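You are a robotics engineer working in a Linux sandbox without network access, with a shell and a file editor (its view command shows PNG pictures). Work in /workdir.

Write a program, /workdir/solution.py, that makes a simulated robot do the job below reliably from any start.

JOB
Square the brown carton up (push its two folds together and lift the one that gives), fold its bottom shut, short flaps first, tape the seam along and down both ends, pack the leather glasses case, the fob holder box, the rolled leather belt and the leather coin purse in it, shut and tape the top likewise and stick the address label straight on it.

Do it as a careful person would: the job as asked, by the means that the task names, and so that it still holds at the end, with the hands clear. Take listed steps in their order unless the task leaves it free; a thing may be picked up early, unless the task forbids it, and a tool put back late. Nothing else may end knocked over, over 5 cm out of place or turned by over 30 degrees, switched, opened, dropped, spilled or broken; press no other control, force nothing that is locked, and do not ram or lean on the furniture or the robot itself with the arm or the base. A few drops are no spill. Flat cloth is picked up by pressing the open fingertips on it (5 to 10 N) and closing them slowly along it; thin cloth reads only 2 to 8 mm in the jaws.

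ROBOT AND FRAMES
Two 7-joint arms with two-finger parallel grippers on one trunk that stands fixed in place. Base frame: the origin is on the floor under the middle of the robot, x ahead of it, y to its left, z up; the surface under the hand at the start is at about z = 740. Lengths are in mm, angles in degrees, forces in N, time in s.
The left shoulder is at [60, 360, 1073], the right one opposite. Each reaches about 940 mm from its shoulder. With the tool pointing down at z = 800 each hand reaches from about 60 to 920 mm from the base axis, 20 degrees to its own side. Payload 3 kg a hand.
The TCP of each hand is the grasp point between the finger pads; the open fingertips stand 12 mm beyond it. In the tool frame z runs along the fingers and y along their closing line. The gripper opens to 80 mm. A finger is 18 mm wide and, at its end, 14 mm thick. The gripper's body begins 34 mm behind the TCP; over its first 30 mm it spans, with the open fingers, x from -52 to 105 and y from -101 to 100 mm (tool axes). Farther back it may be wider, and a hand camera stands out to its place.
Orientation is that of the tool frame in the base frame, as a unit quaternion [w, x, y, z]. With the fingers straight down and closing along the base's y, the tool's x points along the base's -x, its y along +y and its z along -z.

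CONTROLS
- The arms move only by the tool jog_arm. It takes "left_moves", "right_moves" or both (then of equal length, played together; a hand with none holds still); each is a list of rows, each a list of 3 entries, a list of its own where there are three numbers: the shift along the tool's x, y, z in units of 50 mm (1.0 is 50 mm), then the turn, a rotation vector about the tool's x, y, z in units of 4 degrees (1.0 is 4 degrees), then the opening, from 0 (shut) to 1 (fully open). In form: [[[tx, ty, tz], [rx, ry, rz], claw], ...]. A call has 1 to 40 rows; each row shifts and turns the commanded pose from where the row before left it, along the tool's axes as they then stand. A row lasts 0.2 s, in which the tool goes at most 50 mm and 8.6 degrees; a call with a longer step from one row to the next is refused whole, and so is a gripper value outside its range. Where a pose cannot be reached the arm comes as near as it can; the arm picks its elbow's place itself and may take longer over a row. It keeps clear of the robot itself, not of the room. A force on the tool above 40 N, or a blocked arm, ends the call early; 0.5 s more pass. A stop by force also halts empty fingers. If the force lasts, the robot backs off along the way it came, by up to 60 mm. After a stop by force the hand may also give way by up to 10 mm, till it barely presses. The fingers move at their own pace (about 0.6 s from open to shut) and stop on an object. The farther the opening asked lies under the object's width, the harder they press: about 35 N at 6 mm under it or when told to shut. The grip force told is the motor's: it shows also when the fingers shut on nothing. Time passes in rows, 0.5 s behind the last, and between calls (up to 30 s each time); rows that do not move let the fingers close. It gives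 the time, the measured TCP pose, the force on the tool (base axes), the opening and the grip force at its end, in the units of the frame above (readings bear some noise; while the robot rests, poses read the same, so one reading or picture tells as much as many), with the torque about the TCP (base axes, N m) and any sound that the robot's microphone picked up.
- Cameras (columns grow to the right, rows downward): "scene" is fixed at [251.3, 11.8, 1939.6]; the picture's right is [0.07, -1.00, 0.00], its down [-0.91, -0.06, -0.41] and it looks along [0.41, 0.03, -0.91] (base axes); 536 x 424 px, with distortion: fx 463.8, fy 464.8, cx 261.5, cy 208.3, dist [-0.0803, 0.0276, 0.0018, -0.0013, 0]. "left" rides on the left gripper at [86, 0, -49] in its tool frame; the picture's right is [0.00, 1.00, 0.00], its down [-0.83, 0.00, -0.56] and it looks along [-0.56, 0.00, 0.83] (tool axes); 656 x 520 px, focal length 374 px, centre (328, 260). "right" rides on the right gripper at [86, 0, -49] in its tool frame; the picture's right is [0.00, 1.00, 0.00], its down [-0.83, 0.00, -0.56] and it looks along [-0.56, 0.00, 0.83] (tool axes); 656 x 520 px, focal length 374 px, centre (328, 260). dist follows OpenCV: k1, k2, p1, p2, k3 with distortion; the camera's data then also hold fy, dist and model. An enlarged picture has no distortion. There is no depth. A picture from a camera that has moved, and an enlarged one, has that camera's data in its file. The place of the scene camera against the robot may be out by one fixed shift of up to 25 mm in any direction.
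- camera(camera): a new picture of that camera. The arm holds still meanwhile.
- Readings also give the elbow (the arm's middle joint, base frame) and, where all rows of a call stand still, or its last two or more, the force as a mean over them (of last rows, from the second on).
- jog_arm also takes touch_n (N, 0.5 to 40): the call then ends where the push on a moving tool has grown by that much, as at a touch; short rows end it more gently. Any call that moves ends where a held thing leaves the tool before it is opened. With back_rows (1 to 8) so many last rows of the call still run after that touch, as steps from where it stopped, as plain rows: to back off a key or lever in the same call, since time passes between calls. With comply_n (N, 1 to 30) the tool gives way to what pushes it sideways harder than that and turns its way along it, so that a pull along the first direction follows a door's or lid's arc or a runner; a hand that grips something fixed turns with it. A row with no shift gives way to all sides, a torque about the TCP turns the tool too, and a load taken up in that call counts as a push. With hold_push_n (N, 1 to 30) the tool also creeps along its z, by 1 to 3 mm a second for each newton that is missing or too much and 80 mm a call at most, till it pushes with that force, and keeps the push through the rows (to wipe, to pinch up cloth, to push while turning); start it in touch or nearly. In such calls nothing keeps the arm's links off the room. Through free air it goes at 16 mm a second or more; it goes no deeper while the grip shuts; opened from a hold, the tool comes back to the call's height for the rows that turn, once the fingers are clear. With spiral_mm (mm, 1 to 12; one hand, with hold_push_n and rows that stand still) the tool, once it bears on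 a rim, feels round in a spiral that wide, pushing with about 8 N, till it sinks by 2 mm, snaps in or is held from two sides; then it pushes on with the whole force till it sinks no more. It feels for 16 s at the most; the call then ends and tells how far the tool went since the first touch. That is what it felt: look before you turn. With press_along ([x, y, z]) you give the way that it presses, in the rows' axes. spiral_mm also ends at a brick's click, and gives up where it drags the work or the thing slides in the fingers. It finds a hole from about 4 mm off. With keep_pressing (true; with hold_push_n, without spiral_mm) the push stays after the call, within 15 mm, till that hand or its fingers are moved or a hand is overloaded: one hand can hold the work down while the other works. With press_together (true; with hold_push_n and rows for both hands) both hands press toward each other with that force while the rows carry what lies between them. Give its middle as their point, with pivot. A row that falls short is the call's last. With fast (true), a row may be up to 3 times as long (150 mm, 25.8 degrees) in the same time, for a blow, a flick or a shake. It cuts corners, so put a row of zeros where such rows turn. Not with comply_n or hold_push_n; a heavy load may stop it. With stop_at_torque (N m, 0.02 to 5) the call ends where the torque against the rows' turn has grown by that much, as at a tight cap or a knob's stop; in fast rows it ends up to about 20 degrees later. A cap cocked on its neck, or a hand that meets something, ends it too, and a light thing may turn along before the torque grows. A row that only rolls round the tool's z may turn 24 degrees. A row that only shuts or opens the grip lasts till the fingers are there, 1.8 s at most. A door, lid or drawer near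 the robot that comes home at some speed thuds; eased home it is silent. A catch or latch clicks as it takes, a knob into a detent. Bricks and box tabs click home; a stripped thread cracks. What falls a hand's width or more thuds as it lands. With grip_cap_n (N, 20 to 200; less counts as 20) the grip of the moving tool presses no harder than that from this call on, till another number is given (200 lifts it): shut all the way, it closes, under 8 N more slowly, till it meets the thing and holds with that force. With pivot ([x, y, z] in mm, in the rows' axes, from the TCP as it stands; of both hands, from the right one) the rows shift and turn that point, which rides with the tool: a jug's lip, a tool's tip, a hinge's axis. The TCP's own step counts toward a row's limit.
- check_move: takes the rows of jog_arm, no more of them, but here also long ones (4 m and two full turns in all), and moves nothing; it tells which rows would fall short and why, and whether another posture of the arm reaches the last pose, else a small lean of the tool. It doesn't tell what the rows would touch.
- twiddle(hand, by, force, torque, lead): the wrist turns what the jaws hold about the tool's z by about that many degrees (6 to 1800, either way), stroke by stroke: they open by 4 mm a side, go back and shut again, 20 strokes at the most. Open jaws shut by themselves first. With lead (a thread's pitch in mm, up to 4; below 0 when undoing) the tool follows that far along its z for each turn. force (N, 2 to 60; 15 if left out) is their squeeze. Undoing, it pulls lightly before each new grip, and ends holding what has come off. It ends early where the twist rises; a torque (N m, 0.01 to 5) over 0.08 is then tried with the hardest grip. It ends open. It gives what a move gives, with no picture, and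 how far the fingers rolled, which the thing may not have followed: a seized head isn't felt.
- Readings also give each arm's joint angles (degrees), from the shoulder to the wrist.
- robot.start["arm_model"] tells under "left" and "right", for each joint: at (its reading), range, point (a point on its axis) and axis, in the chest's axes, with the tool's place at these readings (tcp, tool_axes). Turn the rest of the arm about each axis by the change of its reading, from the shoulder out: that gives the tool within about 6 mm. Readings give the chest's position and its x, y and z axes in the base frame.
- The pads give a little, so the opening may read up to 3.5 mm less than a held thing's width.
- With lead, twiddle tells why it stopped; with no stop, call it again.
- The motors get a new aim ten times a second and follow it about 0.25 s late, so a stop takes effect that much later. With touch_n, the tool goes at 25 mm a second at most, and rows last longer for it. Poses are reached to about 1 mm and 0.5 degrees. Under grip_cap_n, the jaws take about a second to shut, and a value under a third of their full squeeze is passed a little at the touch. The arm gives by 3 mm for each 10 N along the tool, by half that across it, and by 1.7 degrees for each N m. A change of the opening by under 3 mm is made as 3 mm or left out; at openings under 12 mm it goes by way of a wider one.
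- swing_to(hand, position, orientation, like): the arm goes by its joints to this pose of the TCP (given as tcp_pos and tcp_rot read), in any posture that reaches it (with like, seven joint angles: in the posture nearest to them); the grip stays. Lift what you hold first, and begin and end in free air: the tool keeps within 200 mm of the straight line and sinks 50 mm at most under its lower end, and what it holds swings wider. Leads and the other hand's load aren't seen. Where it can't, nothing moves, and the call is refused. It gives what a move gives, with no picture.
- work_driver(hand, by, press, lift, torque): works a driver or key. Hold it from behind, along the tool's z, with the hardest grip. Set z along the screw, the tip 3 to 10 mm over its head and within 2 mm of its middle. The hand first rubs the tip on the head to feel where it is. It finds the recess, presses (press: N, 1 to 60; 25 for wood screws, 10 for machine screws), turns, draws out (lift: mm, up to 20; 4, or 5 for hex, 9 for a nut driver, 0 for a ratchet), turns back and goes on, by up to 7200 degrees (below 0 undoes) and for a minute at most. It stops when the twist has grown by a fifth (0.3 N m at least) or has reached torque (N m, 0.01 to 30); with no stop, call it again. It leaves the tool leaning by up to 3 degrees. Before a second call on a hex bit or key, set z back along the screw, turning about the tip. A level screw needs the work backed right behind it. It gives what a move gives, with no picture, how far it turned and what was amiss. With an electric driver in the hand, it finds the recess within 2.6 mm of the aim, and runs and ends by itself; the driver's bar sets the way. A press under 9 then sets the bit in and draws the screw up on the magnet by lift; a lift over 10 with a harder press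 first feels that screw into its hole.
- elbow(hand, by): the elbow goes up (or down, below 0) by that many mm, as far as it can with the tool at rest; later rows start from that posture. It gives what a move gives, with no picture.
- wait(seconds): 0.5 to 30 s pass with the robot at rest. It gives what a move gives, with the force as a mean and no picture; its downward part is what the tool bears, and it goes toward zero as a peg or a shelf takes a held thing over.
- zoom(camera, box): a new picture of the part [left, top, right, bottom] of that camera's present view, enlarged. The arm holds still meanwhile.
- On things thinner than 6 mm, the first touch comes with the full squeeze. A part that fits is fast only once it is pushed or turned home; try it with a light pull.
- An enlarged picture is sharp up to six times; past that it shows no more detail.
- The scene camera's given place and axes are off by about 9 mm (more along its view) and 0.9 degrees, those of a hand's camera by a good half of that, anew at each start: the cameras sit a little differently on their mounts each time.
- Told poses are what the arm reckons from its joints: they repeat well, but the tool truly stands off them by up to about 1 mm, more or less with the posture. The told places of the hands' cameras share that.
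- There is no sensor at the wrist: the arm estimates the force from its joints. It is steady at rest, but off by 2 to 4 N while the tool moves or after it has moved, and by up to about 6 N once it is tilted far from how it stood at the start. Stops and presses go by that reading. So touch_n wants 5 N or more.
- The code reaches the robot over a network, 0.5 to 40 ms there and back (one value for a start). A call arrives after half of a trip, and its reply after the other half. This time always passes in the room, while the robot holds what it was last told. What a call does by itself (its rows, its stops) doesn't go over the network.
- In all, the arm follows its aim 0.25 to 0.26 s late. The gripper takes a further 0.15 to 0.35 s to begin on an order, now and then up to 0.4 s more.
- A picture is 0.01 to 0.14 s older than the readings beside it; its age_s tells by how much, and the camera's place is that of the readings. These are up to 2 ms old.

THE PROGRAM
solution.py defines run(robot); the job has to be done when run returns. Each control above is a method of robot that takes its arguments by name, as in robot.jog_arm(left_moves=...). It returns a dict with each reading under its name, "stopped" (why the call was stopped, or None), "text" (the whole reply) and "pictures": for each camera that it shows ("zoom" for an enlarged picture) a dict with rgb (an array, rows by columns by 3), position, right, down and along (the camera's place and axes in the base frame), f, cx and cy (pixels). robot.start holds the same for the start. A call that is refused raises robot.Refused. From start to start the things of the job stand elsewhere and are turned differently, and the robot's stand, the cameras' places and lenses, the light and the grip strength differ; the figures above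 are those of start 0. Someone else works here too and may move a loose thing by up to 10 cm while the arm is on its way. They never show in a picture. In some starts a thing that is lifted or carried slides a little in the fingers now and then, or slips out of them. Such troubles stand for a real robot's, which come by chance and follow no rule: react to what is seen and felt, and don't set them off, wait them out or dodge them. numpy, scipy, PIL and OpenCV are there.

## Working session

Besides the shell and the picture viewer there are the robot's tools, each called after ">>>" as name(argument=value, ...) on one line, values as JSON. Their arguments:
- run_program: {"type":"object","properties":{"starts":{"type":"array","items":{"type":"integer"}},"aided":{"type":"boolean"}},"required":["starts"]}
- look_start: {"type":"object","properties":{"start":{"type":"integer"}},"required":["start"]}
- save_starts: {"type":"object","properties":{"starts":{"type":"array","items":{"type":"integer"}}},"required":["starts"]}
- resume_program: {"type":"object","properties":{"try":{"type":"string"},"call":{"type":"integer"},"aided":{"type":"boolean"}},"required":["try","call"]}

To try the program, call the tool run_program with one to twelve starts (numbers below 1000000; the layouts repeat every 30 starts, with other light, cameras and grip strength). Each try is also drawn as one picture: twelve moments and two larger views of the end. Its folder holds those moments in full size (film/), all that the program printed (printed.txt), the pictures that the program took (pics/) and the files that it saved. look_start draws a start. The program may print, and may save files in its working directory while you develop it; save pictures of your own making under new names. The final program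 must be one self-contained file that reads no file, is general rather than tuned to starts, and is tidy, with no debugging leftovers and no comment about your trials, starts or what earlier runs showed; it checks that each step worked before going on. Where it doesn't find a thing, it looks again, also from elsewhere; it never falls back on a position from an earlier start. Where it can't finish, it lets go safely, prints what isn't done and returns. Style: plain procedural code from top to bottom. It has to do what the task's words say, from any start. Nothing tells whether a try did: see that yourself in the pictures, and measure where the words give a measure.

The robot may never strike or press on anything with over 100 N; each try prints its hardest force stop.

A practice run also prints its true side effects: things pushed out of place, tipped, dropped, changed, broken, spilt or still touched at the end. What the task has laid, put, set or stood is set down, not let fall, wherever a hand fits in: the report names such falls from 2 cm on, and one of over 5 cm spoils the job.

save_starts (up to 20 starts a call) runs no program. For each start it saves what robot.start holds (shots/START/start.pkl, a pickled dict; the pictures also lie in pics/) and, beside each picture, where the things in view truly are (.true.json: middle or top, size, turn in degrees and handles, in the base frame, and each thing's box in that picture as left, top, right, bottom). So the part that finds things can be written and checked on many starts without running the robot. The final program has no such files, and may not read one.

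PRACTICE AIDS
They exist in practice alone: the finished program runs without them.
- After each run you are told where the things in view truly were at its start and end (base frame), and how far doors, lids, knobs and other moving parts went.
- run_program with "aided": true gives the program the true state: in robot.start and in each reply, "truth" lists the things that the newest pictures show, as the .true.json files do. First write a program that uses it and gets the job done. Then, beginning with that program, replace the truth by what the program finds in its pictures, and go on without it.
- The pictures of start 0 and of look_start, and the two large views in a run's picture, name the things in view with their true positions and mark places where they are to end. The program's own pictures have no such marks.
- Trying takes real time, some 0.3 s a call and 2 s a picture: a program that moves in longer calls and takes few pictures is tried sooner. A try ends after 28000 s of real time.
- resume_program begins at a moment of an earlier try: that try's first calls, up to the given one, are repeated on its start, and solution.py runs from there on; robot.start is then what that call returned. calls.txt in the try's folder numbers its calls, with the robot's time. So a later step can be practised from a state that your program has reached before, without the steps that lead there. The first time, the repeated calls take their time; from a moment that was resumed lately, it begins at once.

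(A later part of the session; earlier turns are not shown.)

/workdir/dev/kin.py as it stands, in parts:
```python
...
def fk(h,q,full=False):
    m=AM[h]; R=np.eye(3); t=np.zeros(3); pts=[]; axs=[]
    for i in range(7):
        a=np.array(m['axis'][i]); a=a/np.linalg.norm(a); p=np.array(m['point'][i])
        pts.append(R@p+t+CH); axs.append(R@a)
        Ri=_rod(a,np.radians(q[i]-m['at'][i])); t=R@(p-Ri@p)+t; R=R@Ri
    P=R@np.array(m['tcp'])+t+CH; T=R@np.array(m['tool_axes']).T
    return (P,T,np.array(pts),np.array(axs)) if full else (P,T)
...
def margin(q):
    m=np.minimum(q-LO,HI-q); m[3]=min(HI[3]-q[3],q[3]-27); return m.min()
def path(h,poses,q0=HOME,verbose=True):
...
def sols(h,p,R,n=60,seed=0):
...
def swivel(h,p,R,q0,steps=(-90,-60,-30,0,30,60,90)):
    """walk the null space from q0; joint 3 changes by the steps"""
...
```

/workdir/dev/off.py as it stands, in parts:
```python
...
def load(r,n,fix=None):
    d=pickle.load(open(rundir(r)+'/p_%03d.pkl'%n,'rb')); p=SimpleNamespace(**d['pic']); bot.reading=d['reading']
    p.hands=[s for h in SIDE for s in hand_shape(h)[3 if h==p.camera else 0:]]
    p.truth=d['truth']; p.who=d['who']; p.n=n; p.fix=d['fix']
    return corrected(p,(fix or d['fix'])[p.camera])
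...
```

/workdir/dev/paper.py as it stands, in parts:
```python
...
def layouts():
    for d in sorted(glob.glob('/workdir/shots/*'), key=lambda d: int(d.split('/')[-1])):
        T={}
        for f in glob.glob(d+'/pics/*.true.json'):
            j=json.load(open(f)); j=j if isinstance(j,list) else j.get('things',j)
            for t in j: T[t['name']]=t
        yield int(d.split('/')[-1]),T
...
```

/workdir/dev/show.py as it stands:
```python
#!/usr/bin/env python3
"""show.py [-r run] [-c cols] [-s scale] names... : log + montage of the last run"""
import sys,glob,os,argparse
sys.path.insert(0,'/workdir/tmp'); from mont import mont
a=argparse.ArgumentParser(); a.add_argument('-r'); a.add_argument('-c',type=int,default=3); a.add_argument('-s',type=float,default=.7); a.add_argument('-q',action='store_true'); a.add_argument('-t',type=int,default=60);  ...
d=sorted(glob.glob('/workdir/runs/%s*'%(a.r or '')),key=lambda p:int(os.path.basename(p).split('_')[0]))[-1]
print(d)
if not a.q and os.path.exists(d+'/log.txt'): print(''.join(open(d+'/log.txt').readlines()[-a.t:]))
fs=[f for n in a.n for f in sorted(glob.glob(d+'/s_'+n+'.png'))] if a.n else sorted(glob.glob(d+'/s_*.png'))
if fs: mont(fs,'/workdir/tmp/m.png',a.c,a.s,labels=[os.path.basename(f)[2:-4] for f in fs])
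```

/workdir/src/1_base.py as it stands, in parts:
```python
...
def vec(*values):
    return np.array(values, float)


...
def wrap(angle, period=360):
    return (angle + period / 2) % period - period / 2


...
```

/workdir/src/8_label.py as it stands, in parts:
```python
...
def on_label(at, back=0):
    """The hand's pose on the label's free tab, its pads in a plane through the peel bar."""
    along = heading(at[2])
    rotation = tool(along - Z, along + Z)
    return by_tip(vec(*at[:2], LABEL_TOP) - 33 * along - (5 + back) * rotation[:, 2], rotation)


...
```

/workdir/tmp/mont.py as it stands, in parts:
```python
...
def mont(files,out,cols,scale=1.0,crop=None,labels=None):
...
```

>>> resume_program(try="082_start4", call=445, aided=true)

```text
start 4: the program ran to its end; ended at 791 s after 13 calls; force stops 0; side effects: none; picture: runs/084_start4/film.png
truly, at the start (base frame, mm): brown carton middle [712.0, 93.0, 742.0], turned -81.0 degrees; leather glasses case middle [825.0, 335.0, 761.0], turned -93.0 degrees; brown carton inside top [670.0, 86.0, 813.0], turned -81.0 degrees; fob holder box middle [730.0, 335.0, 763.0], turned -86.0 degrees; rolled leather belt middle [635.0, 385.0, 760.0], turned 120.0 degrees; leather coin purse middle [638.0, 285.0, 757.0], turned -2.0 degrees; address label middle [773.0, -411.0, 815.0], turned -112.0 degrees; brown carton back bottom flap middle [650.0, -58.0, 751.0], turned to 0.0 degrees (shut 90.0, open 0.0); brown carton right bottom flap middle [659.0, -88.0, 744.0], turned to -0.0 degrees (shut 90.0, open 0.0); brown carton back wall middle [733.0, -46.0, 751.0], turned to 178.0 degrees (shut 90.0, open 0.0); red tape gun middle [725.0, -253.0, 769.0], turned 3.0 degrees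; brown carton front bottom flap middle [629.0, 80.0, 742.0], turned to 0.0 degrees (shut 90.0, open 0.0); brown carton left bottom flap middle [628.0, 110.0, 748.0], turned to 0.0 degrees (shut 90.0, open 0.0); brown carton back top flap middle [816.0, -33.0, 751.0], turned to 0.0 degrees (shut 90.0, open 0.0); brown carton left wall middle [707.0, 122.0, 748.0], turned to 2.0 degrees (shut 90.0, open 0.0)
truly, at the end (base frame, mm): brown carton middle [651.0, 37.0, 790.0], turned 0.0 degrees; address label middle [773.0, -411.0, 815.0], turned -112.0 degrees; label feeder middle [797.0, -421.0, 777.0], turned -112.0 degrees; red tape gun middle [728.0, -254.0, 769.0], turned 2.0 degrees; brown carton back wall middle [652.0, -106.0, 790.0], turned to 90.1 degrees (shut 90.0, open 0.0); brown carton back top flap middle [652.0, -71.0, 838.0], turned to 90.3 degrees (shut 90.0, open 0.0); brown carton right top flap middle [718.0, -34.0, 834.0], turned to 90.0 degrees (shut 90.0, open 0.0); brown carton right wall middle [754.0, -34.0, 790.0], turned to 89.9 degrees (shut 90.0, open 0.0); brown carton left top flap middle [586.0, -35.0, 834.0], turned to 90.0 degrees (shut 90.0, open 0.0); brown carton left wall middle [550.0, -35.0, 790.0], turned to 89.9 degrees (shut 90.0, open 0.0); brown carton front top flap middle [652.0, 2.0, 838.0], turned to 90.3 degrees (shut 90.0, open 0.0); order board middle [730.0, 335.0, 743.0], turned -90.0 degrees
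truly, parts that move: brown carton back bottom flap turns from 90 (shut) to 0 (open) degrees: 0 at the start, 0 to 0 on the way, 0 at the end; brown carton right bottom flap turns from 90 (shut) to 0 (open) degrees: -0 at the start, -0 to -0 on the way, -0 at the end; brown carton back wall turns from 90 (shut) to 0 (open) degrees: 178 at the start, 90.1 to 178 on the way, 90.1 at the end; brown carton front bottom flap turns from 90 (shut) to 0 (open) degrees: 0 at the start, 0 to 90 on the way, 90 at the end; brown carton left bottom flap turns from 90 (shut) to 0 (open) degrees: 0 at the start, 0 to 0 on the way, 0 at the end; brown carton back top flap turns from 90 (shut) to 0 (open) degrees: 0 at the start, 0 to 90.3 on the way, 90.3 at the end; brown carton left wall turns from 90 (shut) to 0 (open) degrees: 2 at the start, 2 to 89.9 on the way, 89.9 at the end; brown carton front top flap turns from 90 (shut) to 0 (open) degrees: 90.3 at the start, 90.3 to 90.3 on the way, 90.3 at the end
```

```bash
cd /workdir; python3 dev/show.py; ls runs/084*/ runs/084*/pics
```

```text
/workdir/runs/084_start4
1 withdraw:522 l (463 241 1061) e(1 1 1) F(-0 -1 1) o80 
1 withdraw:522 r (660 -260 1060) e(0 -0 0) F(1 -1 0) o80 
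4 peel_label:1175 r (718 -420 1033) e(0 0 -0) F(-1 1 -0) o80 
  see 5 address label [ 772.6 -410.5  -22.3] q1.7 err [-0.4  0.5 -0.3]
7 peel_label:1184 r (659 -364 905) e(0 -0 -0) F(-0 1 -2) o56 
  see 8 address label [ 772.5 -410.3  -22.3] q1.7 err [-0.5  0.7 -0.3]
9 peel_label:1184 r (701 -381 858) e(-0 0 -0) F(-0 0 -2) o56 
  see 10 address label [ 772.3 -410.7  -22.7] q1.7 err [-0.7  0.3 -0.7]
  ! 11 ['stopped in row 10 (right hand): the arm was blocked (forearm on something outside); the commanded pose is now the measured one']
  FAIL peel_label:1189 [ -48   47   48  113 -123   37 -159] [ 725.2 -389.6  835.9] F [-0.7  0.7 -1. ]
FAILED stopped in row 10 (right hand): the arm was blocked (forearm on something outside); the commanded pose is now the measured one
  ## 13 fail @651,37,790 y0.0 t90 btf=90 bw=90 ftf=90 ltf=90 rtf=90
real s 15 robot s 791 calls 13

runs/084_start4/:
calls.txt
film
film.png
log.txt
p_005.pkl
p_008.pkl
p_010.pkl
pics
printed.txt
s_fail.png
solution.py

runs/084_start4/pics:
510_left.json
510_left.png
515_right.json
515_right.png
518_right.json
518_right.png
520_right.json
520_right.png
523_scene.json
523_scene.png
524_zoom.json
524_zoom.png
```

View /workdir/runs/084_start4/film.png

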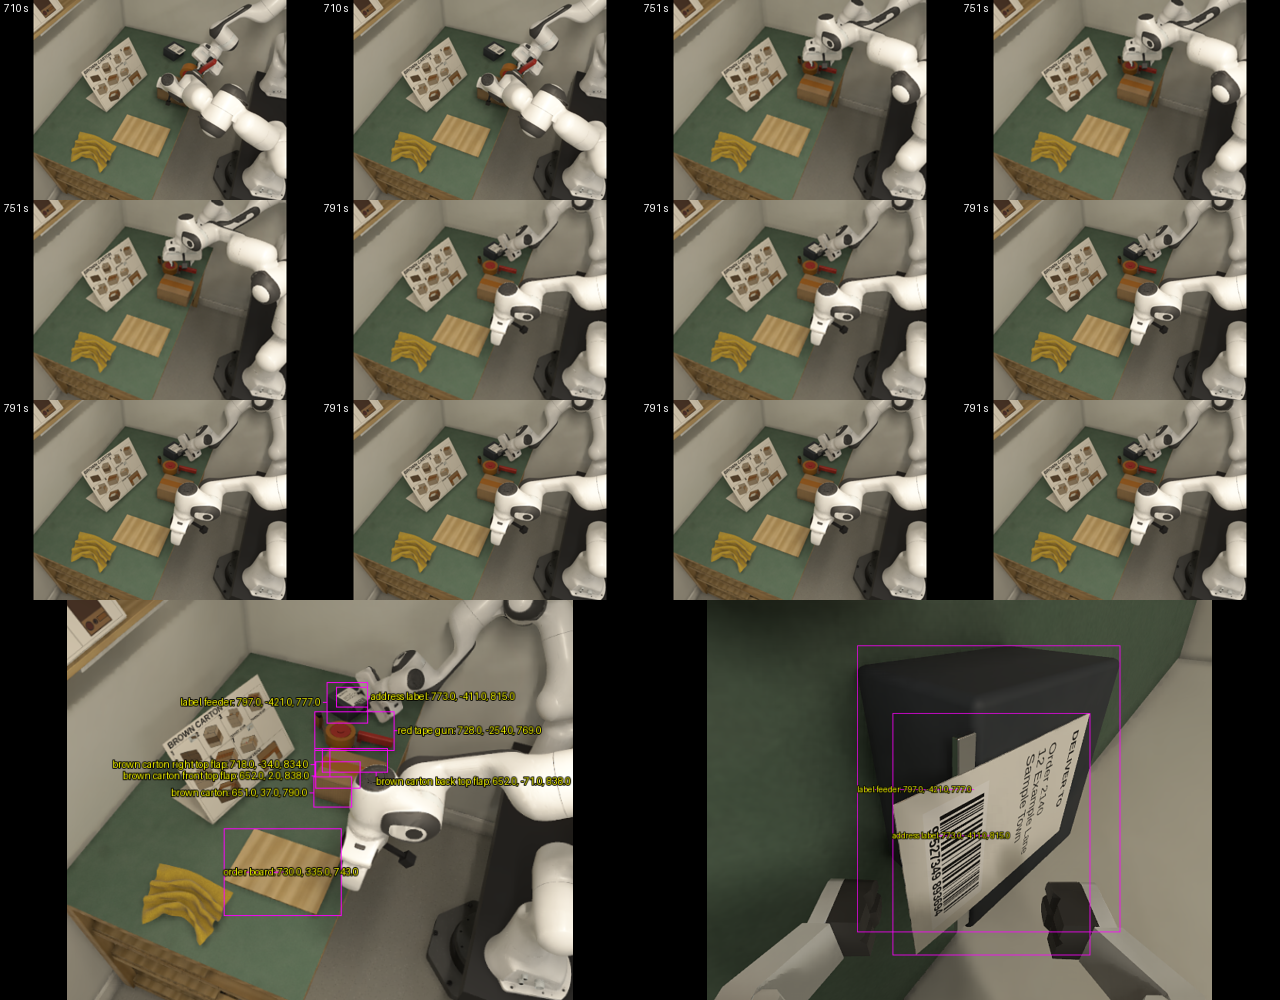

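```bash
cd /workdir; cat dev/kin.py; cat dev/paper.py; cat dev/e19.py
```

```text
import numpy as np, pickle
from scipy.spatial.transform import Rotation as Rot
from scipy.optimize import least_squares
_s=pickle.load(open('/workdir/shots/0/start.pkl','rb')); AM=_s['arm_model']; CH=np.array([0,0,1072.9])
def _rod(a,t):
    K=np.array([[0,-a[2],a[1]],[a[2],0,-a[0]],[-a[1],a[0],0]]); return np.eye(3)+np.sin(t)*K+(1-np.cos(t))*K@K
def fk(h,q,full=False):
    m=AM[h]; R=np.eye(3); t=np.zeros(3); pts=[]; axs=[]
    for i in range(7):
        a=np.array(m['axis'][i]); a=a/np.linalg.norm(a); p=np.array(m['point'][i])
        pts.append(R@p+t+CH); axs.append(R@a)
        Ri=_rod(a,np.radians(q[i]-m['at'][i])); t=R@(p-Ri@p)+t; R=R@Ri
    P=R@np.array(m['tcp'])+t+CH; T=R@np.array(m['tool_axes']).T
    return (P,T,np.array(pts),np.array(axs)) if full else (P,T)
LO=np.array([r[0] for r in AM['right']['range']]); HI=np.array([r[1] for r in AM['right']['range']])
HOME=np.array([15,-5,5,126,0,59,20.])
def ik(h,p,R,q0=HOME,it=60,w0=.03):
    q=np.array(q0,float); mid=(LO+HI)/2
    for k in range(it):
        P,T,pts,axs=fk(h,q,True)
        e=np.r_[(p-P)/300,Rot.from_matrix(R@T.T).as_rotvec()]
        J=np.vstack([np.cross(axs,P-pts).T/300,axs.T])
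        u=(q-mid)/((HI-LO)/2); g=-np.sign(u)*np.abs(u)**7
        Ji=J.T@np.linalg.inv(J@J.T+2e-3*np.eye(6))
        N=np.eye(7)-np.linalg.pinv(J)@J
        d=Ji@e+(N@g)*(w0*10 if k<it-8 else 0)
        d*=min(1,.3/max(1e-9,np.abs(d).max()))
        q=np.clip(q+np.degrees(d),LO,HI)
    P,T=fk(h,q)
    return q,np.linalg.norm(p-P)+5*np.degrees(np.linalg.norm(Rot.from_matrix(R@T.T).as_rotvec()))
def margin(q):
    m=np.minimum(q-LO,HI-q); m[3]=min(HI[3]-q[3],q[3]-27); return m.min()
def path(h,poses,q0=HOME,verbose=True):
    q=np.array(q0,float); p0,R0=fk(h,q); out=[]
    for p,R in poses:
        p=np.array(p,float); rv=Rot.from_matrix(R0.T@R).as_rotvec(); n=int(max(1,np.linalg.norm(p-p0)/50,np.linalg.norm(rv)/.2)); worst=0; mm=99
        for i in range(1,n+1):
            q,e=ik(h,p0+(p-p0)*i/n,R0@Rot.from_rotvec(rv*i/n).as_matrix(),q,it=14); worst=max(worst,e); mm=min(mm,margin(q))
        p0,R0=p,R; out.append((q,worst,mm))
        if verbose:
            pts=fk(h,q,True)[2]
            print(h[0],np.round(p).astype(int),'q',np.round(q).astype(int),'err %.0f marg %.0f'%(worst,mm),'elb',np.round(pts[3]).astype(int),'wr',np.round(pts[5]).astype(int))
    return out
def best(h,poses,n=14,seed=0,show=2):
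    """postures for a chain of poses with the widest joint margin"""
    rs=np.random.RandomState(seed); res=[]; s=1 if h=='right' else -1
    for k in range(n):
        q0=HOME*np.array([s,1,s,1,1,1,1])+rs.randn(7)*np.array([35,20,35,15,50,25,90])
        q,e=ik(h,np.array(poses[0][0],float),poses[0][1],np.clip(q0,LO+5,HI-5),it=50)
        if e>2: continue
        if any(np.abs(q-r[2]).max()<25 for r in res): continue
        o=path(h,poses,q,False)
        res.append((max(x[1] for x in o),min(x[2] for x in o),q,o[-1][0]))
    res.sort(key=lambda r:(r[0]>3,-r[1],r[0]))
    for r in res[:show]:
        pts=fk(h,r[2],True)[2]
        print(' ',h[0],'err %.0f marg %.0f'%r[:2],np.round(r[2]).astype(int),'->',np.round(r[3]).astype(int),'elb',np.round(pts[3]).astype(int))
    if not res: print(' ',h[0],'none')
    return res
def sols(h,p,R,n=60,seed=0):
    rs=np.random.RandomState(seed); out=[]
    for k in range(n):
        q0=LO+(HI-LO)*rs.uniform(.08,.92,7); q0[1]=rs.uniform(-40,70); q0[0]=rs.uniform(-90,90); q0[2]=rs.uniform(-90,90)
        q,e=ik(h,np.array(p,float),R,q0,it=45,w0=.02)
        if e<1.5: out.append((margin(q),q))
    out.sort(key=lambda t:-t[0]); res=[]
    for m,q in out:
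        if all(np.abs(q-r[1]).max()>45 for r in res): res.append((m,q))
    return res
def show(h,p,R,k=3,n=30):
    print(np.round(p).astype(int),' | '.join('m%d %s'%(m,' '.join('%d'%a for a in q)) for m,q in sols(h,p,R,n)[:k]))
def swivel(h,p,R,q0,steps=(-90,-60,-30,0,30,60,90)):
    """walk the null space from q0; joint 3 changes by the steps"""
    def solve(q,q3):
        f=lambda x:(lambda P,T:np.r_[(p-P)/300,Rot.from_matrix(R@T.T).as_rotvec()])(*fk(h,np.r_[x[:2],q3,x[2:]]))
        r=least_squares(f,np.r_[q[:2],q[3:]]); return np.r_[r.x[:2],q3,r.x[2:]],np.abs(r.fun).max()
    q,e=ik(h,p,R,q0,w0=0); out=[]
    def null(q,d):
        P,T,pts,axs=fk(h,q,True); J=np.vstack([np.cross(axs,P-pts).T/300,axs.T]); n=np.linalg.svd(J)[2][-1]
        return n*np.sign(n@d)
    for sgn in (-1,1):
        qq=q.copy(); d=np.array([0,0,sgn,0,0,0,0.]); d=null(qq,d); L=[]
        for k in range(1,61):
            d=null(qq,d); qq=qq+3*d
            for _ in range(2):
                P,T,pts,axs=fk(h,qq,True); J=np.vstack([np.cross(axs,P-pts).T/300,axs.T]); qq=qq+np.degrees(np.linalg.pinv(J)@np.r_[(p-P)/300,Rot.from_matrix(R@T.T).as_rotvec()])
            if k%10==0: L.append(qq.copy())
        out=L[::-1]+[q] if sgn<0 else out+L
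    for q in out:
        if margin(q)>-12: print('   ',np.round(q).astype(int),'m%.0f'%margin(q),'elb',np.round(fk(h,q,True)[2][3]).astype(int))
"""offline: exec this; gives src + hook with hands at their sides"""
import glob,sys
for _f in sorted(glob.glob('/workdir/src/[0-9]_*.py'))+['/workdir/src/hook.py']: exec(compile(open(_f).read(),_f,'exec'))
sys.path.insert(0,'/workdir/dev'); sys.path.insert(0,'/workdir/tmp')
for h in SIDE: bot.aim[h]=(vec(620,240*SIDE[h],1100),down(-65*SIDE[h])); bot.claw[h]=1
import json
def layouts():
    for d in sorted(glob.glob('/workdir/shots/*'), key=lambda d: int(d.split('/')[-1])):
        T={}
        for f in glob.glob(d+'/pics/*.true.json'):
            j=json.load(open(f)); j=j if isinstance(j,list) else j.get('things',j)
            for t in j: T[t['name']]=t
        yield int(d.split('/')[-1]),T
def solids(T):
    o={}
    for n,t in T.items():
        c=vec(*t['centre']) if 'centre' in t else None
        if n=='red tape gun':
            for k,v in dict(roll=drum(56,-29,29,*HUB[:2]),handle=HANDLE,head=block(60,50,-29,29,125,-40)).items(): o[k]=v@turn(Z,t['yaw']).T+c
        elif n=='address label': o['label']=block(100,150,-75,2)@turn(Z,t['yaw']).T+c
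        elif any(k in n for k in('leather','fob','order board')) and 'goal' not in n:
            s=t['size']; o[n]=block(s[0],s[1],-s[2]/2,s[2]/2)@turn(Z,t['yaw']).T+c
    return o
def against(poses):
    """least clearance between hands at poses [(p,R,claw)] and the things, per layout"""
    out=[]
    for k,T in layouts():
        S=solids(T); out.append((*min((gjk(u,v),i,j) for P in poses for i,u in fine_hand(*P).items() for j,v in S.items()),k))
    return [('%.0f'%a,*b) for a,*b in sorted(out)]
def lab(tag):
    snap('scene'); t=S.truth['address label']; log('  lab',tag,{k:v for k,v in t.items() if k not in('name','box','size')},force(R_),S.r['right_opening'])
def main():
    S.grip[R_]=0
    peek('0',(700,-100,800),330)
    M,s,w=box_truth(); log(M,s); T=45; H=911
    R=frame(s*cosd(T)-Z*sind(T),-(s*sind(T)+Z*cosd(T)))
    if R[:,0]@w>0: R=frame(R[:,2],-R[:,1])
    at=lambda a,h:(M+w*25+s*a+Z*(H+h),R)
    S.strict=False
    go(R_,S.cmd[R_][0]+Z*130); go(R_,*at(-10,130),tag='over'); joints(); lab('over'); snap('right','1')
    for a,h in((-10,95),(-15,85),(-30,70),(-42,50),(-50,30),(-53,22)):
        go(R_,*at(a,h),step=5,hold=2,tag='dn'); lab(h); snap('right','2_%03d'%(100-h))
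    RL=frame(-Z,w); pl=lambda a,b,h:(M+w*(25+b)+s*a+Z*(H+12+h),RL,.4)
    move(left=[(V(620,300,1020),rot(Z,0)@DOWN),pl(45,100,60),pl(45,0,40)]); move(left=pl(45,0,-4),step=5,hold=2,tag='press'); lab('p')
    grip(R_,.3,hold=2); lab('open'); snap('right','3')
    shift(R_,-s*20,step=4); lab('back');snap('right','4'); shift(R_,-s*20+Z*10,step=4); lab('back'); snap('right','5')
    shift(R_,-s*40+Z*60-w*200); 
    move(left=pl(-50,0,-4),step=8,hold=2,tag='wipe'); lab('w'); move(left=pl(-50,0,80)); snap('left','6'); move(left=(V(600,350,1050),DOWN)); peek('7',rad=170); lab('end')
```

```bash
cd /workdir; cat > tmp/t1.py <<'E'
exec(open('/workdir/dev/paper.py').read())
import kin
q=[-48,47,48,113,-123,37,-159]
P,T,pts,axs=kin.fk('right',q,True); print(P,pts)
for k,T in layouts():
    t=T.get('address label'); 
    if t: print(k,t['centre'],round(wrap(t['yaw']+90,180)),end=' | ')
print()
for at in (772,-410,-22),(740,-450,-30),(800,-400,30),(770,-450,0):
    print(at); p,R=on_label(vec(*at)); kin.swivel('right',p,R,kin.sols('right',p,R,20)[0][1])
E
python3 tmp/t1.py; ls runs/084*/film; ls runs | grep -E '^04[4-6]'; cat runs/046*/log.txt | head -30
```

```text
[ 726.5 -389.6  840.5] [[  60.  -360.  1072.9]
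 [  60.  -360.  1072.9]
 [ 214.6 -531.7 1288.4]
 [ 285.4 -518.6 1248. ]
 [ 579.9 -417.3 1008.7]
 [ 579.9 -417.3 1008.7]
 [ 661.  -362.2  910.9]]
0 [746.0, -430.0, 815.0] 35 | 1 [783.0, -413.0, 815.0] -14 | 2 [809.0, -433.0, 815.0] -5 | 3 [771.0, -415.0, 815.0] -15 | 4 [773.0, -411.0, 815.0] -22 | 5 [808.0, -418.0, 815.0] 22 | 6 [788.0, -418.0, 815.0] -30 | 7 [775.0, -399.0, 815.0] -9 | 8 [732.0, -425.0, 815.0] 12 | 9 [791.0, -431.0, 815.0] -9 | 10 [734.0, -407.0, 815.0] -4 | 11 [796.0, -412.0, 815.0] -14 | 12 [757.0, -415.0, 815.0] 6 | 13 [773.0, -423.0, 815.0] -10 | 14 [791.0, -421.0, 815.0] 3 | 15 [800.0, -422.0, 815.0] -21 | 16 [745.0, -397.0, 815.0] -25 | 17 [753.0, -390.0, 815.0] -5 | 18 [790.0, -430.0, 815.0] 19 | 19 [797.0, -409.0, 815.0] 10 | 20 [755.0, -413.0, 815.0] -22 | 21 [740.0, -457.0, 815.0] 26 | 22 [772.0, -407.0, 815.0] 15 | 23 [809.0, -441.0, 815.0] 8 | 24 [784.0, -415.0, 815.0] -19 | 25 [765.0, -412.0, 815.0] -21 | 26 [772.0, -394.0, 815.0] 2 | 27 [774.0, -405.0, 815.0] 0 | 28 [774.0, -405.0, 815.0] 0 | 29 [774.0, -405.0, 815.0] 0 | 
(772, -410, -22)
    [  30   49  -35   93 -170   -5  -63] m-6 elb [ 329 -257 1228]
    [  27   47  -34   95 -151   -4  -85] m13 elb [ 328 -275 1238]
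    [  21   43  -29   99 -134    0 -107] m30 elb [ 326 -301 1253]
    [   9   39  -16  103 -124    7 -126] m40 elb [ 321 -343 1269]
    [  -9   37    3  106 -121   15 -138] m43 elb [ 315 -394 1275]
    [ -27   39   23  109 -121   24 -148] m43 elb [ 306 -447 1269]
    [ -44   46   43  111 -124   34 -157] m40 elb [ 295 -507 1246]
    [ -57   59   59  113 -128   46 -167] m36 elb [ 278 -569 1198]
    [ -67   77   71  115 -136   58 -178] m22 elb [ 255 -618 1119]
    [ -73   97   79  118 -145   70 -191] m2 elb [ 231 -633 1020]
(740, -450, -30)
    [  35   49  -43   99 -161   -5  -65] m3 elb [ 322 -248 1233]
    [  31   46  -42  102 -142   -3  -87] m22 elb [ 320 -266 1247]
    [  24   41  -35  106 -127    2 -109] m35 elb [ 316 -297 1266]
    [  10   36  -19  110 -120   10 -125] m43 elb [ 309 -345 1284]
    [  -9   34    1  112 -119   18 -135] m45 elb [ 301 -395 1290]
    [ -27   35   21  114 -119   27 -142] m45 elb [ 292 -446 1286]
    [ -45   42   41  116 -122   36 -150] m42 elb [ 279 -504 1267]
    [ -60   54   57  118 -127   48 -159] m37 elb [ 261 -569 1224]
    [ -70   71   69  120 -134   61 -170] m28 elb [ 237 -624 1148]
    [ -77   91   77  123 -144   74 -182] m8 elb [ 212 -648 1049]
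(800, -400, 30)
    [ 56 103 -85 110 149  86   3] m-4 elb [ 300 -154  993]
    [ 52  84 -75 108 135  75  -8] m15 elb [ 318 -160 1084]
    [ 45  67 -63 106 124  63 -17] m32 elb [ 329 -198 1164]
    [ 33  53 -47 104 113  50 -23] m46 elb [ 332 -254 1219]
    [ 18  44 -28 103 105  38 -28] m55 elb [ 331 -313 1248]
    [  1  41  -8 102  97  28 -30] m58 elb [ 328 -367 1259]
    [-16  41  13 102  88  18 -31] m51 elb [ 323 -418 1257]
    [-32  46  32 103  75   8 -28] m41 elb [ 316 -468 1244]
    [-43  51  44 106  56   1 -16] m34 elb [ 307 -509 1226]
    [-48  54  48 109  33  -3   1] m30 elb [ 300 -532 1213]
    [-50  56  48 111  11  -4  21] m29 elb [ 294 -547 1203]
    [-52  58  46 111 -12  -4  40] m29 elb [ 290 -559 1193]
(770, -450, 0)
    [ 64  94 -77 117 142  58  20] m5 elb [ 269 -113 1032]
    [ 57  74 -68 114 135  45   6] m25 elb [ 293 -138 1128]
    [ 47  58 -55 111 131  33  -7] m33 elb [ 309 -192 1201]
    [ 33  47 -39 108 131  22 -21] m33 elb [ 318 -256 1244]
    [ 17  41 -22 105 134  14 -35] m30 elb [ 322 -314 1263]
    [  1  39  -6 102 141   8 -51] m23 elb [ 322 -363 1267]
    [-12  40   7  99 154   3 -71] m10 elb [ 321 -404 1264]
    [-21  41  14  97 170   1 -93] m-6 elb [ 318 -437 1258]
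00_710s.png
01_710s.png
02_751s.png
03_751s.png
04_751s.png
05_791s.png
06_791s.png
07_791s.png
08_791s.png
09_791s.png
10_791s.png
11_791s.png
044_start27
045_start27
046_start27
  ## 2 0 @702,84,859 y158.0 t90 bw=90 fbf=88 rbf=89
[675.5  17.5   0. ] [ 0.9 -0.4 -0. ]
4 over r (676 44 1042) e(0 -1 0|0) F(0 0 1) o0
  q [-15   4  16 126  -1  51   2] [-108  -32  141   96  -31   40   -6]
  lab over {'centre': [709.0, 30.0, 995.0], 'yaw': -112.0, 'tilt': 55, 'foot_top_z': [950.0, 1040.0]} [0.  0.4 0.9] 0.2
7 dn r (676 45 1007) e(0 0 1|0) F(1 1 2) o0
  lab 95 {'centre': [709.0, 31.0, 960.0], 'yaw': -112.0, 'tilt': 55, 'foot_top_z': [915.0, 1006.0]} [1.1 1.1 1.5] 0.2
10 dn r (671 46 997) e(0 -0 1|0) F(2 0 2) o0
  lab 85 {'centre': [707.0, 32.0, 953.0], 'yaw': -112.0, 'tilt': 50, 'foot_top_z': [910.0, 996.0]} [1.5 0.3 1.8] 0.2
13 dn r (658 52 982) e(0 -0 1|0) F(1 3 1) o0
  lab 70 {'centre': [699.0, 35.0, 945.0], 'yaw': -112.0, 'tilt': 39, 'foot_top_z': [910.0, 981.0]} [1.4 3.  1.3] 0.2
16 dn r (646 57 962) e(0 0 2|0) F(0 1 2) o0
  lab 50 {'centre': [693.0, 38.0, 935.0], 'yaw': -112.0, 'tilt': 26, 'foot_top_z': [910.0, 961.0]} [0.1 0.9 1.6] 0.2
19 dn r (639 59 942) e(1 -0 1|0) F(1 -0 2) o0
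  lab 30 {'centre': [688.0, 40.0, 925.0], 'yaw': -112.0, 'tilt': 3, 'foot_top_z': [910.0, 941.0]} [ 1.3 -0.1  1.8] 0.2
22 dn r (637 61 938) e(1 0 4|1) F(3 1 7) o0
  lab 22 {'centre': [685.0, 41.0, 923.0], 'yaw': -112.0, 'tilt': 1, 'foot_top_z': [909.0, 937.0]} [2.8 0.8 7.2] 0.4
26 press l (732 34 927) e(5 10 8|5) F(15 24 14) o32
  lab p {'centre': [684.0, 31.0, 920.0], 'yaw': -114.0, 'tilt': 1, 'foot_top_z': [909.0, 931.0]} [-13.9 -19.5  -1.3] 2.2
  lab open {'centre': [680.0, 28.0, 919.0], 'yaw': -114.0, 'tilt': 1, 'foot_top_z': [909.0, 928.0]} [ -8.  -15.    8.4] 22.0
  lab back {'centre': [667.0, 34.0, 919.0], 'yaw': -115.0, 'tilt': 8, 'foot_top_z': [909.0, 928.0]} [  4.4 -24.1   7.6] 22.7
  lab back {'centre': [659.0, 26.0, 910.0], 'yaw': -116.0, 'tilt': 1, 'foot_top_z': [909.0, 912.0]} [0.4 1.3 0.5] 24.4
37  r (570 31 960) e(84 126 -43|0) F(-1 2 -1) o24
    !  ['right hand out of reach, approached as far as the arm can: row 2 (row 2: the arm would meet the other arm; short by 16.0 mm and 0.0 degrees)']
38 wipe l (712 28 922) e(73 -31 3|0) F(5 2 6) o32
    !  ['left hand out of reach, approached as far as the arm can: row 3 (row 3: the arm would meet the other arm; short by 8.0 mm and 0.0 degrees)']
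  lab w {'centre': [645.0, 32.0, 910.0], 'yaw': -116.0, 'tilt': 1, 'foot_top_z': [909.0, 911.0]} [-1.3  0.7  0.1] 24.4
42  l (633 107 1008) e(33 -243 -42|16) F(7 1 -2) o32
    ! stopped in row 3 (left hand): the force on the tool passed its limit at 40 N (the readings are from after the  []
  ## 43 7 @664,76,859 y155.0 t90 bbf=88 bw=90 fbf=89 lbf=89 rbf=89
```

View /workdir/runs/084_start4/s_fail.png

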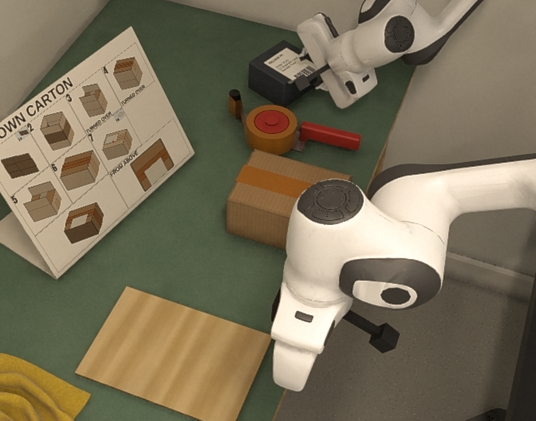

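```bash
cd /workdir; cat tmp/mont.py; python3 - <<'E'
import sys,glob; sys.path.insert(0,'tmp'); from mont import mont
fs=[glob.glob('shots/%d/pics/*scene.png'%k)[0] for k in range(30)]
mont(fs,'tmp/m.png',6,.5,labels=[str(k) for k in range(30)])
E
```

```text
import sys
from PIL import Image, ImageDraw
def mont(files,out,cols,scale=1.0,crop=None,labels=None):
    ims=[Image.open(f).convert('RGB') if isinstance(f,str) else f for f in files]
    if crop: ims=[i.crop(crop) for i in ims]
    ims=[i.resize((int(i.width*scale),int(i.height*scale)),Image.LANCZOS) for i in ims]
    w=max(i.width for i in ims);h=max(i.height for i in ims)
    rows=(len(ims)+cols-1)//cols
    M=Image.new('RGB',(w*cols,h*rows))
    d=ImageDraw.Draw(M)
    for k,i in enumerate(ims):
        M.paste(i,((k%cols)*w,(k//cols)*h))
        l=labels[k] if labels else (files[k][-28:] if isinstance(files[k],str) else str(k))
        d.text(((k%cols)*w+3,(k//cols)*h+3),l,fill=(255,255,0))
    M.save(out)
if __name__=='__main__':
    mont(sys.argv[4:],sys.argv[1],int(sys.argv[2]),float(sys.argv[3]))
```

View /workdir/tmp/m.png

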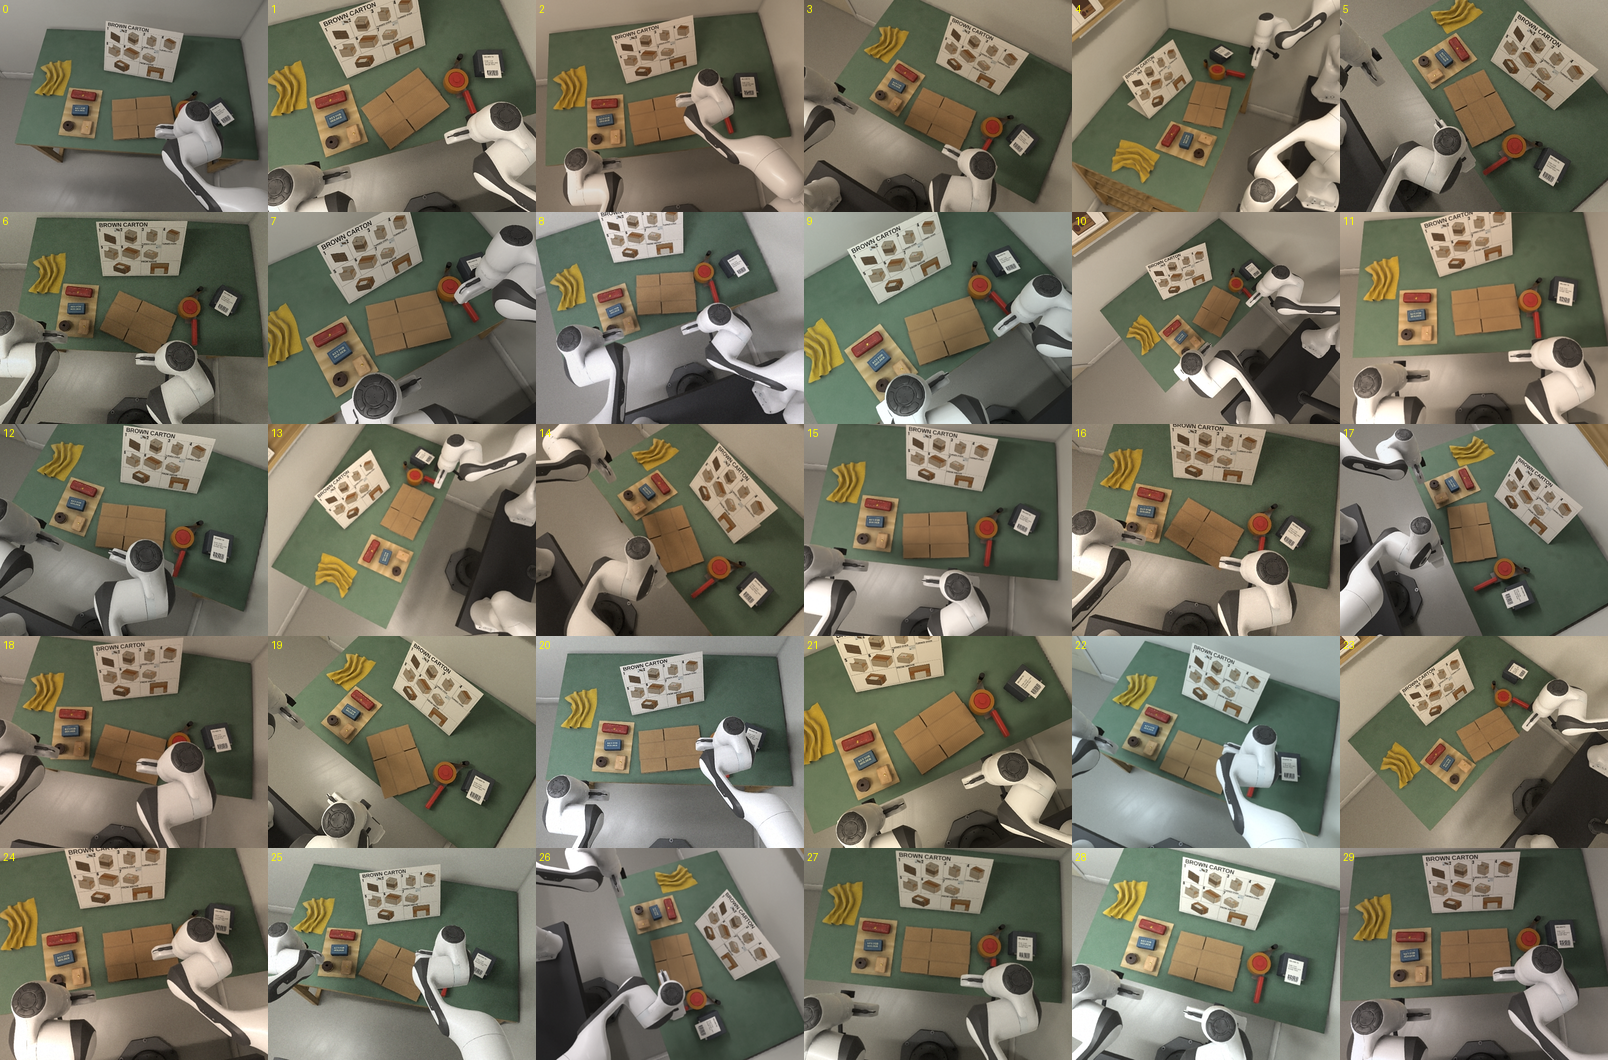

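```bash
cd /workdir; cat > tmp/t2.py <<'E'
import pickle,numpy as np,cv2,json,glob,sys
from PIL import Image
sys.path.insert(0,'tmp'); from mont import mont
ims=[]
for k in (0,2,4,8,15,20,25,16):
    s=pickle.load(open('shots/%d/start.pkl'%k,'rb')); p=s['pictures']['scene']
    R=np.array([p['right'],p['down'],p['along']]); 
    for z in 740,0:
        g=np.stack(np.meshgrid(np.arange(-300,-900,-2.),np.arange(1300,0,-4.),[z]),-1)[:,:,0][...,[1,0,2]]
        c=(g-p['position'])@R.T
        K=np.array([[p['f'],0,p['cx']],[0,p.get('fy',p['f']),p['cy']],[0,0,1]])
        uv=cv2.projectPoints(c.reshape(-1,3),np.zeros(3),np.zeros(3),K,np.array(p.get('dist',[0]*5),float))[0].reshape(*g.shape[:2],2)
        im=cv2.remap(np.uint8(p['rgb']),np.float32(uv),None,cv2.INTER_LINEAR)
        for y in range(-500,-900,-50): cv2.line(im,((-300-y)//2,0),((-300-y)//2,30 if y%100==0 else 15),(255,0,0),1)
        ims.append(Image.fromarray(im))
mont(ims,'tmp/m.png',4,1,labels=['']*len(ims))
E
python3 tmp/t2.py
```

```text
(no output)
```

View /workdir/tmp/m.png

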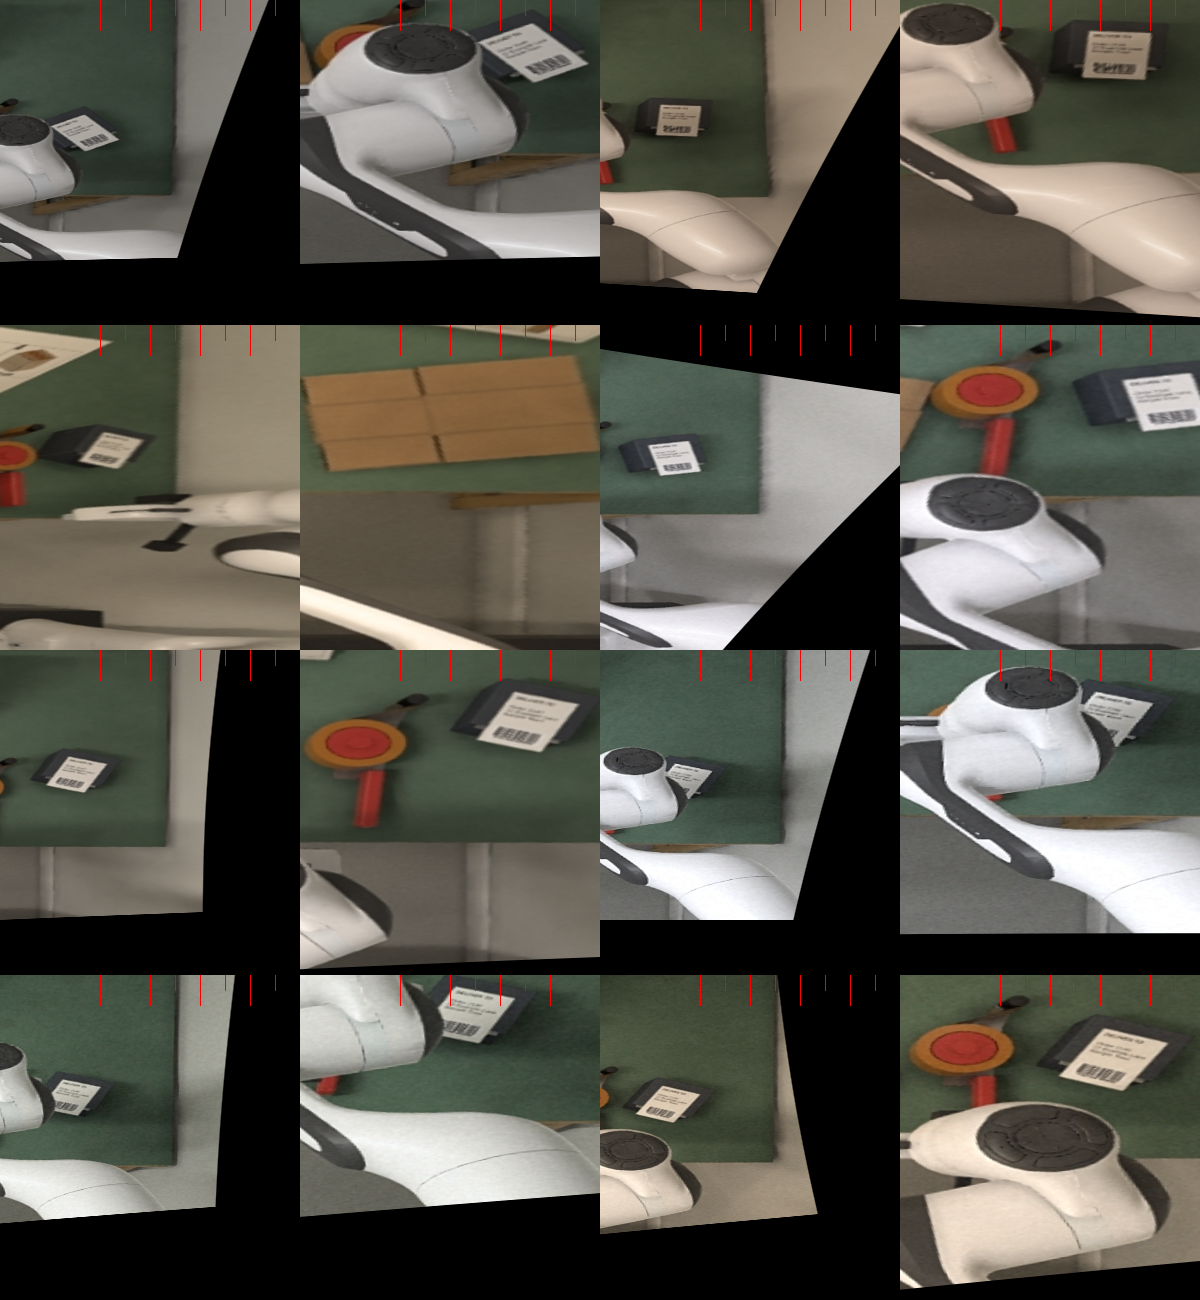

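```bash
cd /workdir; cat > tmp/t1.py <<'E'
exec(open('/workdir/dev/paper.py').read())
import kin
def near(p,R,like):
    f=lambda q:(lambda P,T:np.r_[(p-P),Rotation.from_matrix(R@T.T).as_rotvec()*300,(q-like)*.01])(*kin.fk('right',q))
    return least_squares(f,np.clip(like,kin.LO+1,kin.HI-1),bounds=(kin.LO,kin.HI)).x
for like in ([0,38,0,106,-120,18,-135],[20,44,-28,104,115,32,-28],[0,40,0,100,0,0,90]):
  print(like)
  for at in (788,-418,-30),(745,-397,-25),(800,-422,-21),(783,-413,-14),(791,-431,-9),(734,-407,-4),(809,-433,-5),(772,-394,2),(809,-441,8),(732,-425,12),(808,-418,22),(746,-430,35),(740,-457,26):
    q=np.array(like,float); o=[]
    for b in 180,110,45,0:
        q=near(*on_label(vec(*at),b),q); o.append((kin.margin(q),kin.fk('right',q,True)[2][3][1]))
    o=np.array(o); print('  ',at,np.round(q).astype(int),'m%.0f elb %.0f..%.0f'%(o[:,0].min(),o[:,1].min(),o[:,1].max()))
E
python3 tmp/t1.py; head -c 600 runs/084*/calls.txt; tail -5 runs/084*/calls.txt
```

```text
[0, 38, 0, 106, -120, 18, -135]
   (788, -418, -30) [  -4   39    0  104 -106   18 -145] m42 elb -379..-356
   (745, -397, -25) [  -5   34    1  112 -119   18 -134] m34 elb -377..-356
   (800, -422, -21) [  -7   41    0  100 -117   11 -142] m44 elb -393..-367
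   (783, -413, -14) [ -10   40    3  101 -134    8 -132] m29 elb -401..-372
   (791, -431, -9) [ -15   42    6   96 -146    4 -127] m16 elb -421..-388
   (734, -407, -4) [ -41   40   34  112 -147   14 -144] m0 elb -495..-397
   (809, -433, -5) [ -19   46   10   90 -146    0 -134] m11 elb -440..-415
   (772, -394, 2) [ -32   44   26  101 -152    5 -140] m0 elb -474..-438
   (809, -441, 8) [ -37   53   26   86 -144   -6 -160] m13 elb -523..-509
   (732, -425, 12) [ -57   51   44  106 -151    2 -167] m9 elb -567..-541
   (808, -418, 22) [ -34   58   21   80 -129  -20 -185] m10 elb -535..-508
   (746, -430, 35) [ -50   62   40   81 -164  -26 -173] m0 elb -589..-561
   (740, -457, 26) [ -48   54   26   96 -118  -21 -209] m0 elb -562..-533
[20, 44, -28, 104, 115, 32, -28]
   (788, -418, -30) [ 32  56 -29  87 135 -14   3] m14 elb -232..-201
   (745, -397, -25) [ 48  55 -43 102 141  -2   3] m20 elb -180..-169
   (800, -422, -21) [ 33  54 -32  91 134  -4  -2] m23 elb -236..-213
   (783, -413, -14) [ 38  52 -38 100 137   6  -9] m19 elb -234..-215
   (791, -431, -9) [ 30  49 -33  99 136   9 -18] m20 elb -283..-253
   (734, -407, -4) [ 33  40 -33 112 147  14 -36] m0 elb -337..-258
   (809, -433, -5) [ 23  48 -26  96 130   9 -20] m29 elb -309..-279
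   (772, -394, 2) [ 24  41 -24 105 137  13 -34] m26 elb -335..-283
   (809, -441, 8) [ 19  46 -26 100 119  21 -23] m45 elb -343..-305
   (732, -425, 12) [ 19  35 -24 116 127  24 -39] m32 elb -371..-315
   (808, -418, 22) [ 18  45 -27 102 109  32 -25] m46 elb -352..-313
   (746, -430, 35) [ 15  39 -29 112 102  44 -36] m43 elb -377..-335
   (740, -457, 26) [ 14  37 -28 114 108  38 -36] m38 elb -381..-339
[0, 40, 0, 100, 0, 0, 90]
   (788, -418, -30) [ 17  50  -7  98  84 -24  43] m0 elb -281..-276
   (745, -397, -25) [ 11  43   1 117  56 -31  66] m0 elb -305..-294
   (800, -422, -21) [ 10  47  -4 108  50 -23  66] m8 elb -314..-295
   (783, -413, -14) [  5  43  -3 117  25 -26  81] m6 elb -339..-325
   (791, -431, -9) [ -2  43  -2 117   8 -26  88] m6 elb -370..-356
   (734, -407, -4) [ -4  38   0 130   0 -33  90] m0 elb -378..-367
   (809, -433, -5) [ -6  45  -1 114  -3 -24  92] m8 elb -388..-376
   (772, -394, 2) [ -6  42  -1 121 -13 -28  96] m4 elb -388..-384
   (809, -441, 8) [-22  47   7 108 -40 -21 106] m1 elb -459..-458
   (732, -425, 12) [-21  40   4 124 -39 -31 101] m0 elb -452..-439
   (808, -418, 22) [-47  55  38 110 -24 -10  61] m23 elb -576..-541
   (746, -430, 35) [-42  52  19 105 -90 -26 119] m0 elb -538..-533
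   (740, -457, 26) [-64  55  46 121 -28  -8  52] m25 elb -614..-596
1 2.1 s swing_to
2 4.3 s swing_to
3 6.2 s jog_arm
4 6.2 s camera
5 7.9 s jog_arm
6 7.9 s camera
7 10.6 s jog_arm
8 10.6 s camera
9 12.9 s jog_arm
10 12.9 s camera
11 14.7 s jog_arm
12 14.7 s camera
13 17.0 s jog_arm
14 17.0 s camera
15 19.6 s swing_to
16 22.1 s jog_arm
17 22.1 s camera
18 23.6 s jog_arm
19 23.6 s camera
20 27.1 s jog_arm
21 27.1 s camera
22 30.0 s jog_arm
23 30.0 s camera
24 31.7 s jog_arm
25 31.8 s camera
26 34.8 s jog_arm
27 34.8 s camera
28 37.5 s swing_to
29 41.6 s jog_arm
30 44.4 s swing_to
31 47.2 s swing_to
32 47.2 s camera
33 47.3 s camera
34 49.9 s jog_arm
35 51.8 s j454 787.5 s jog_arm
455 787.5 s camera
456 790.7 s jog_arm
457 790.7 s camera
458 790.7 s zoom
```

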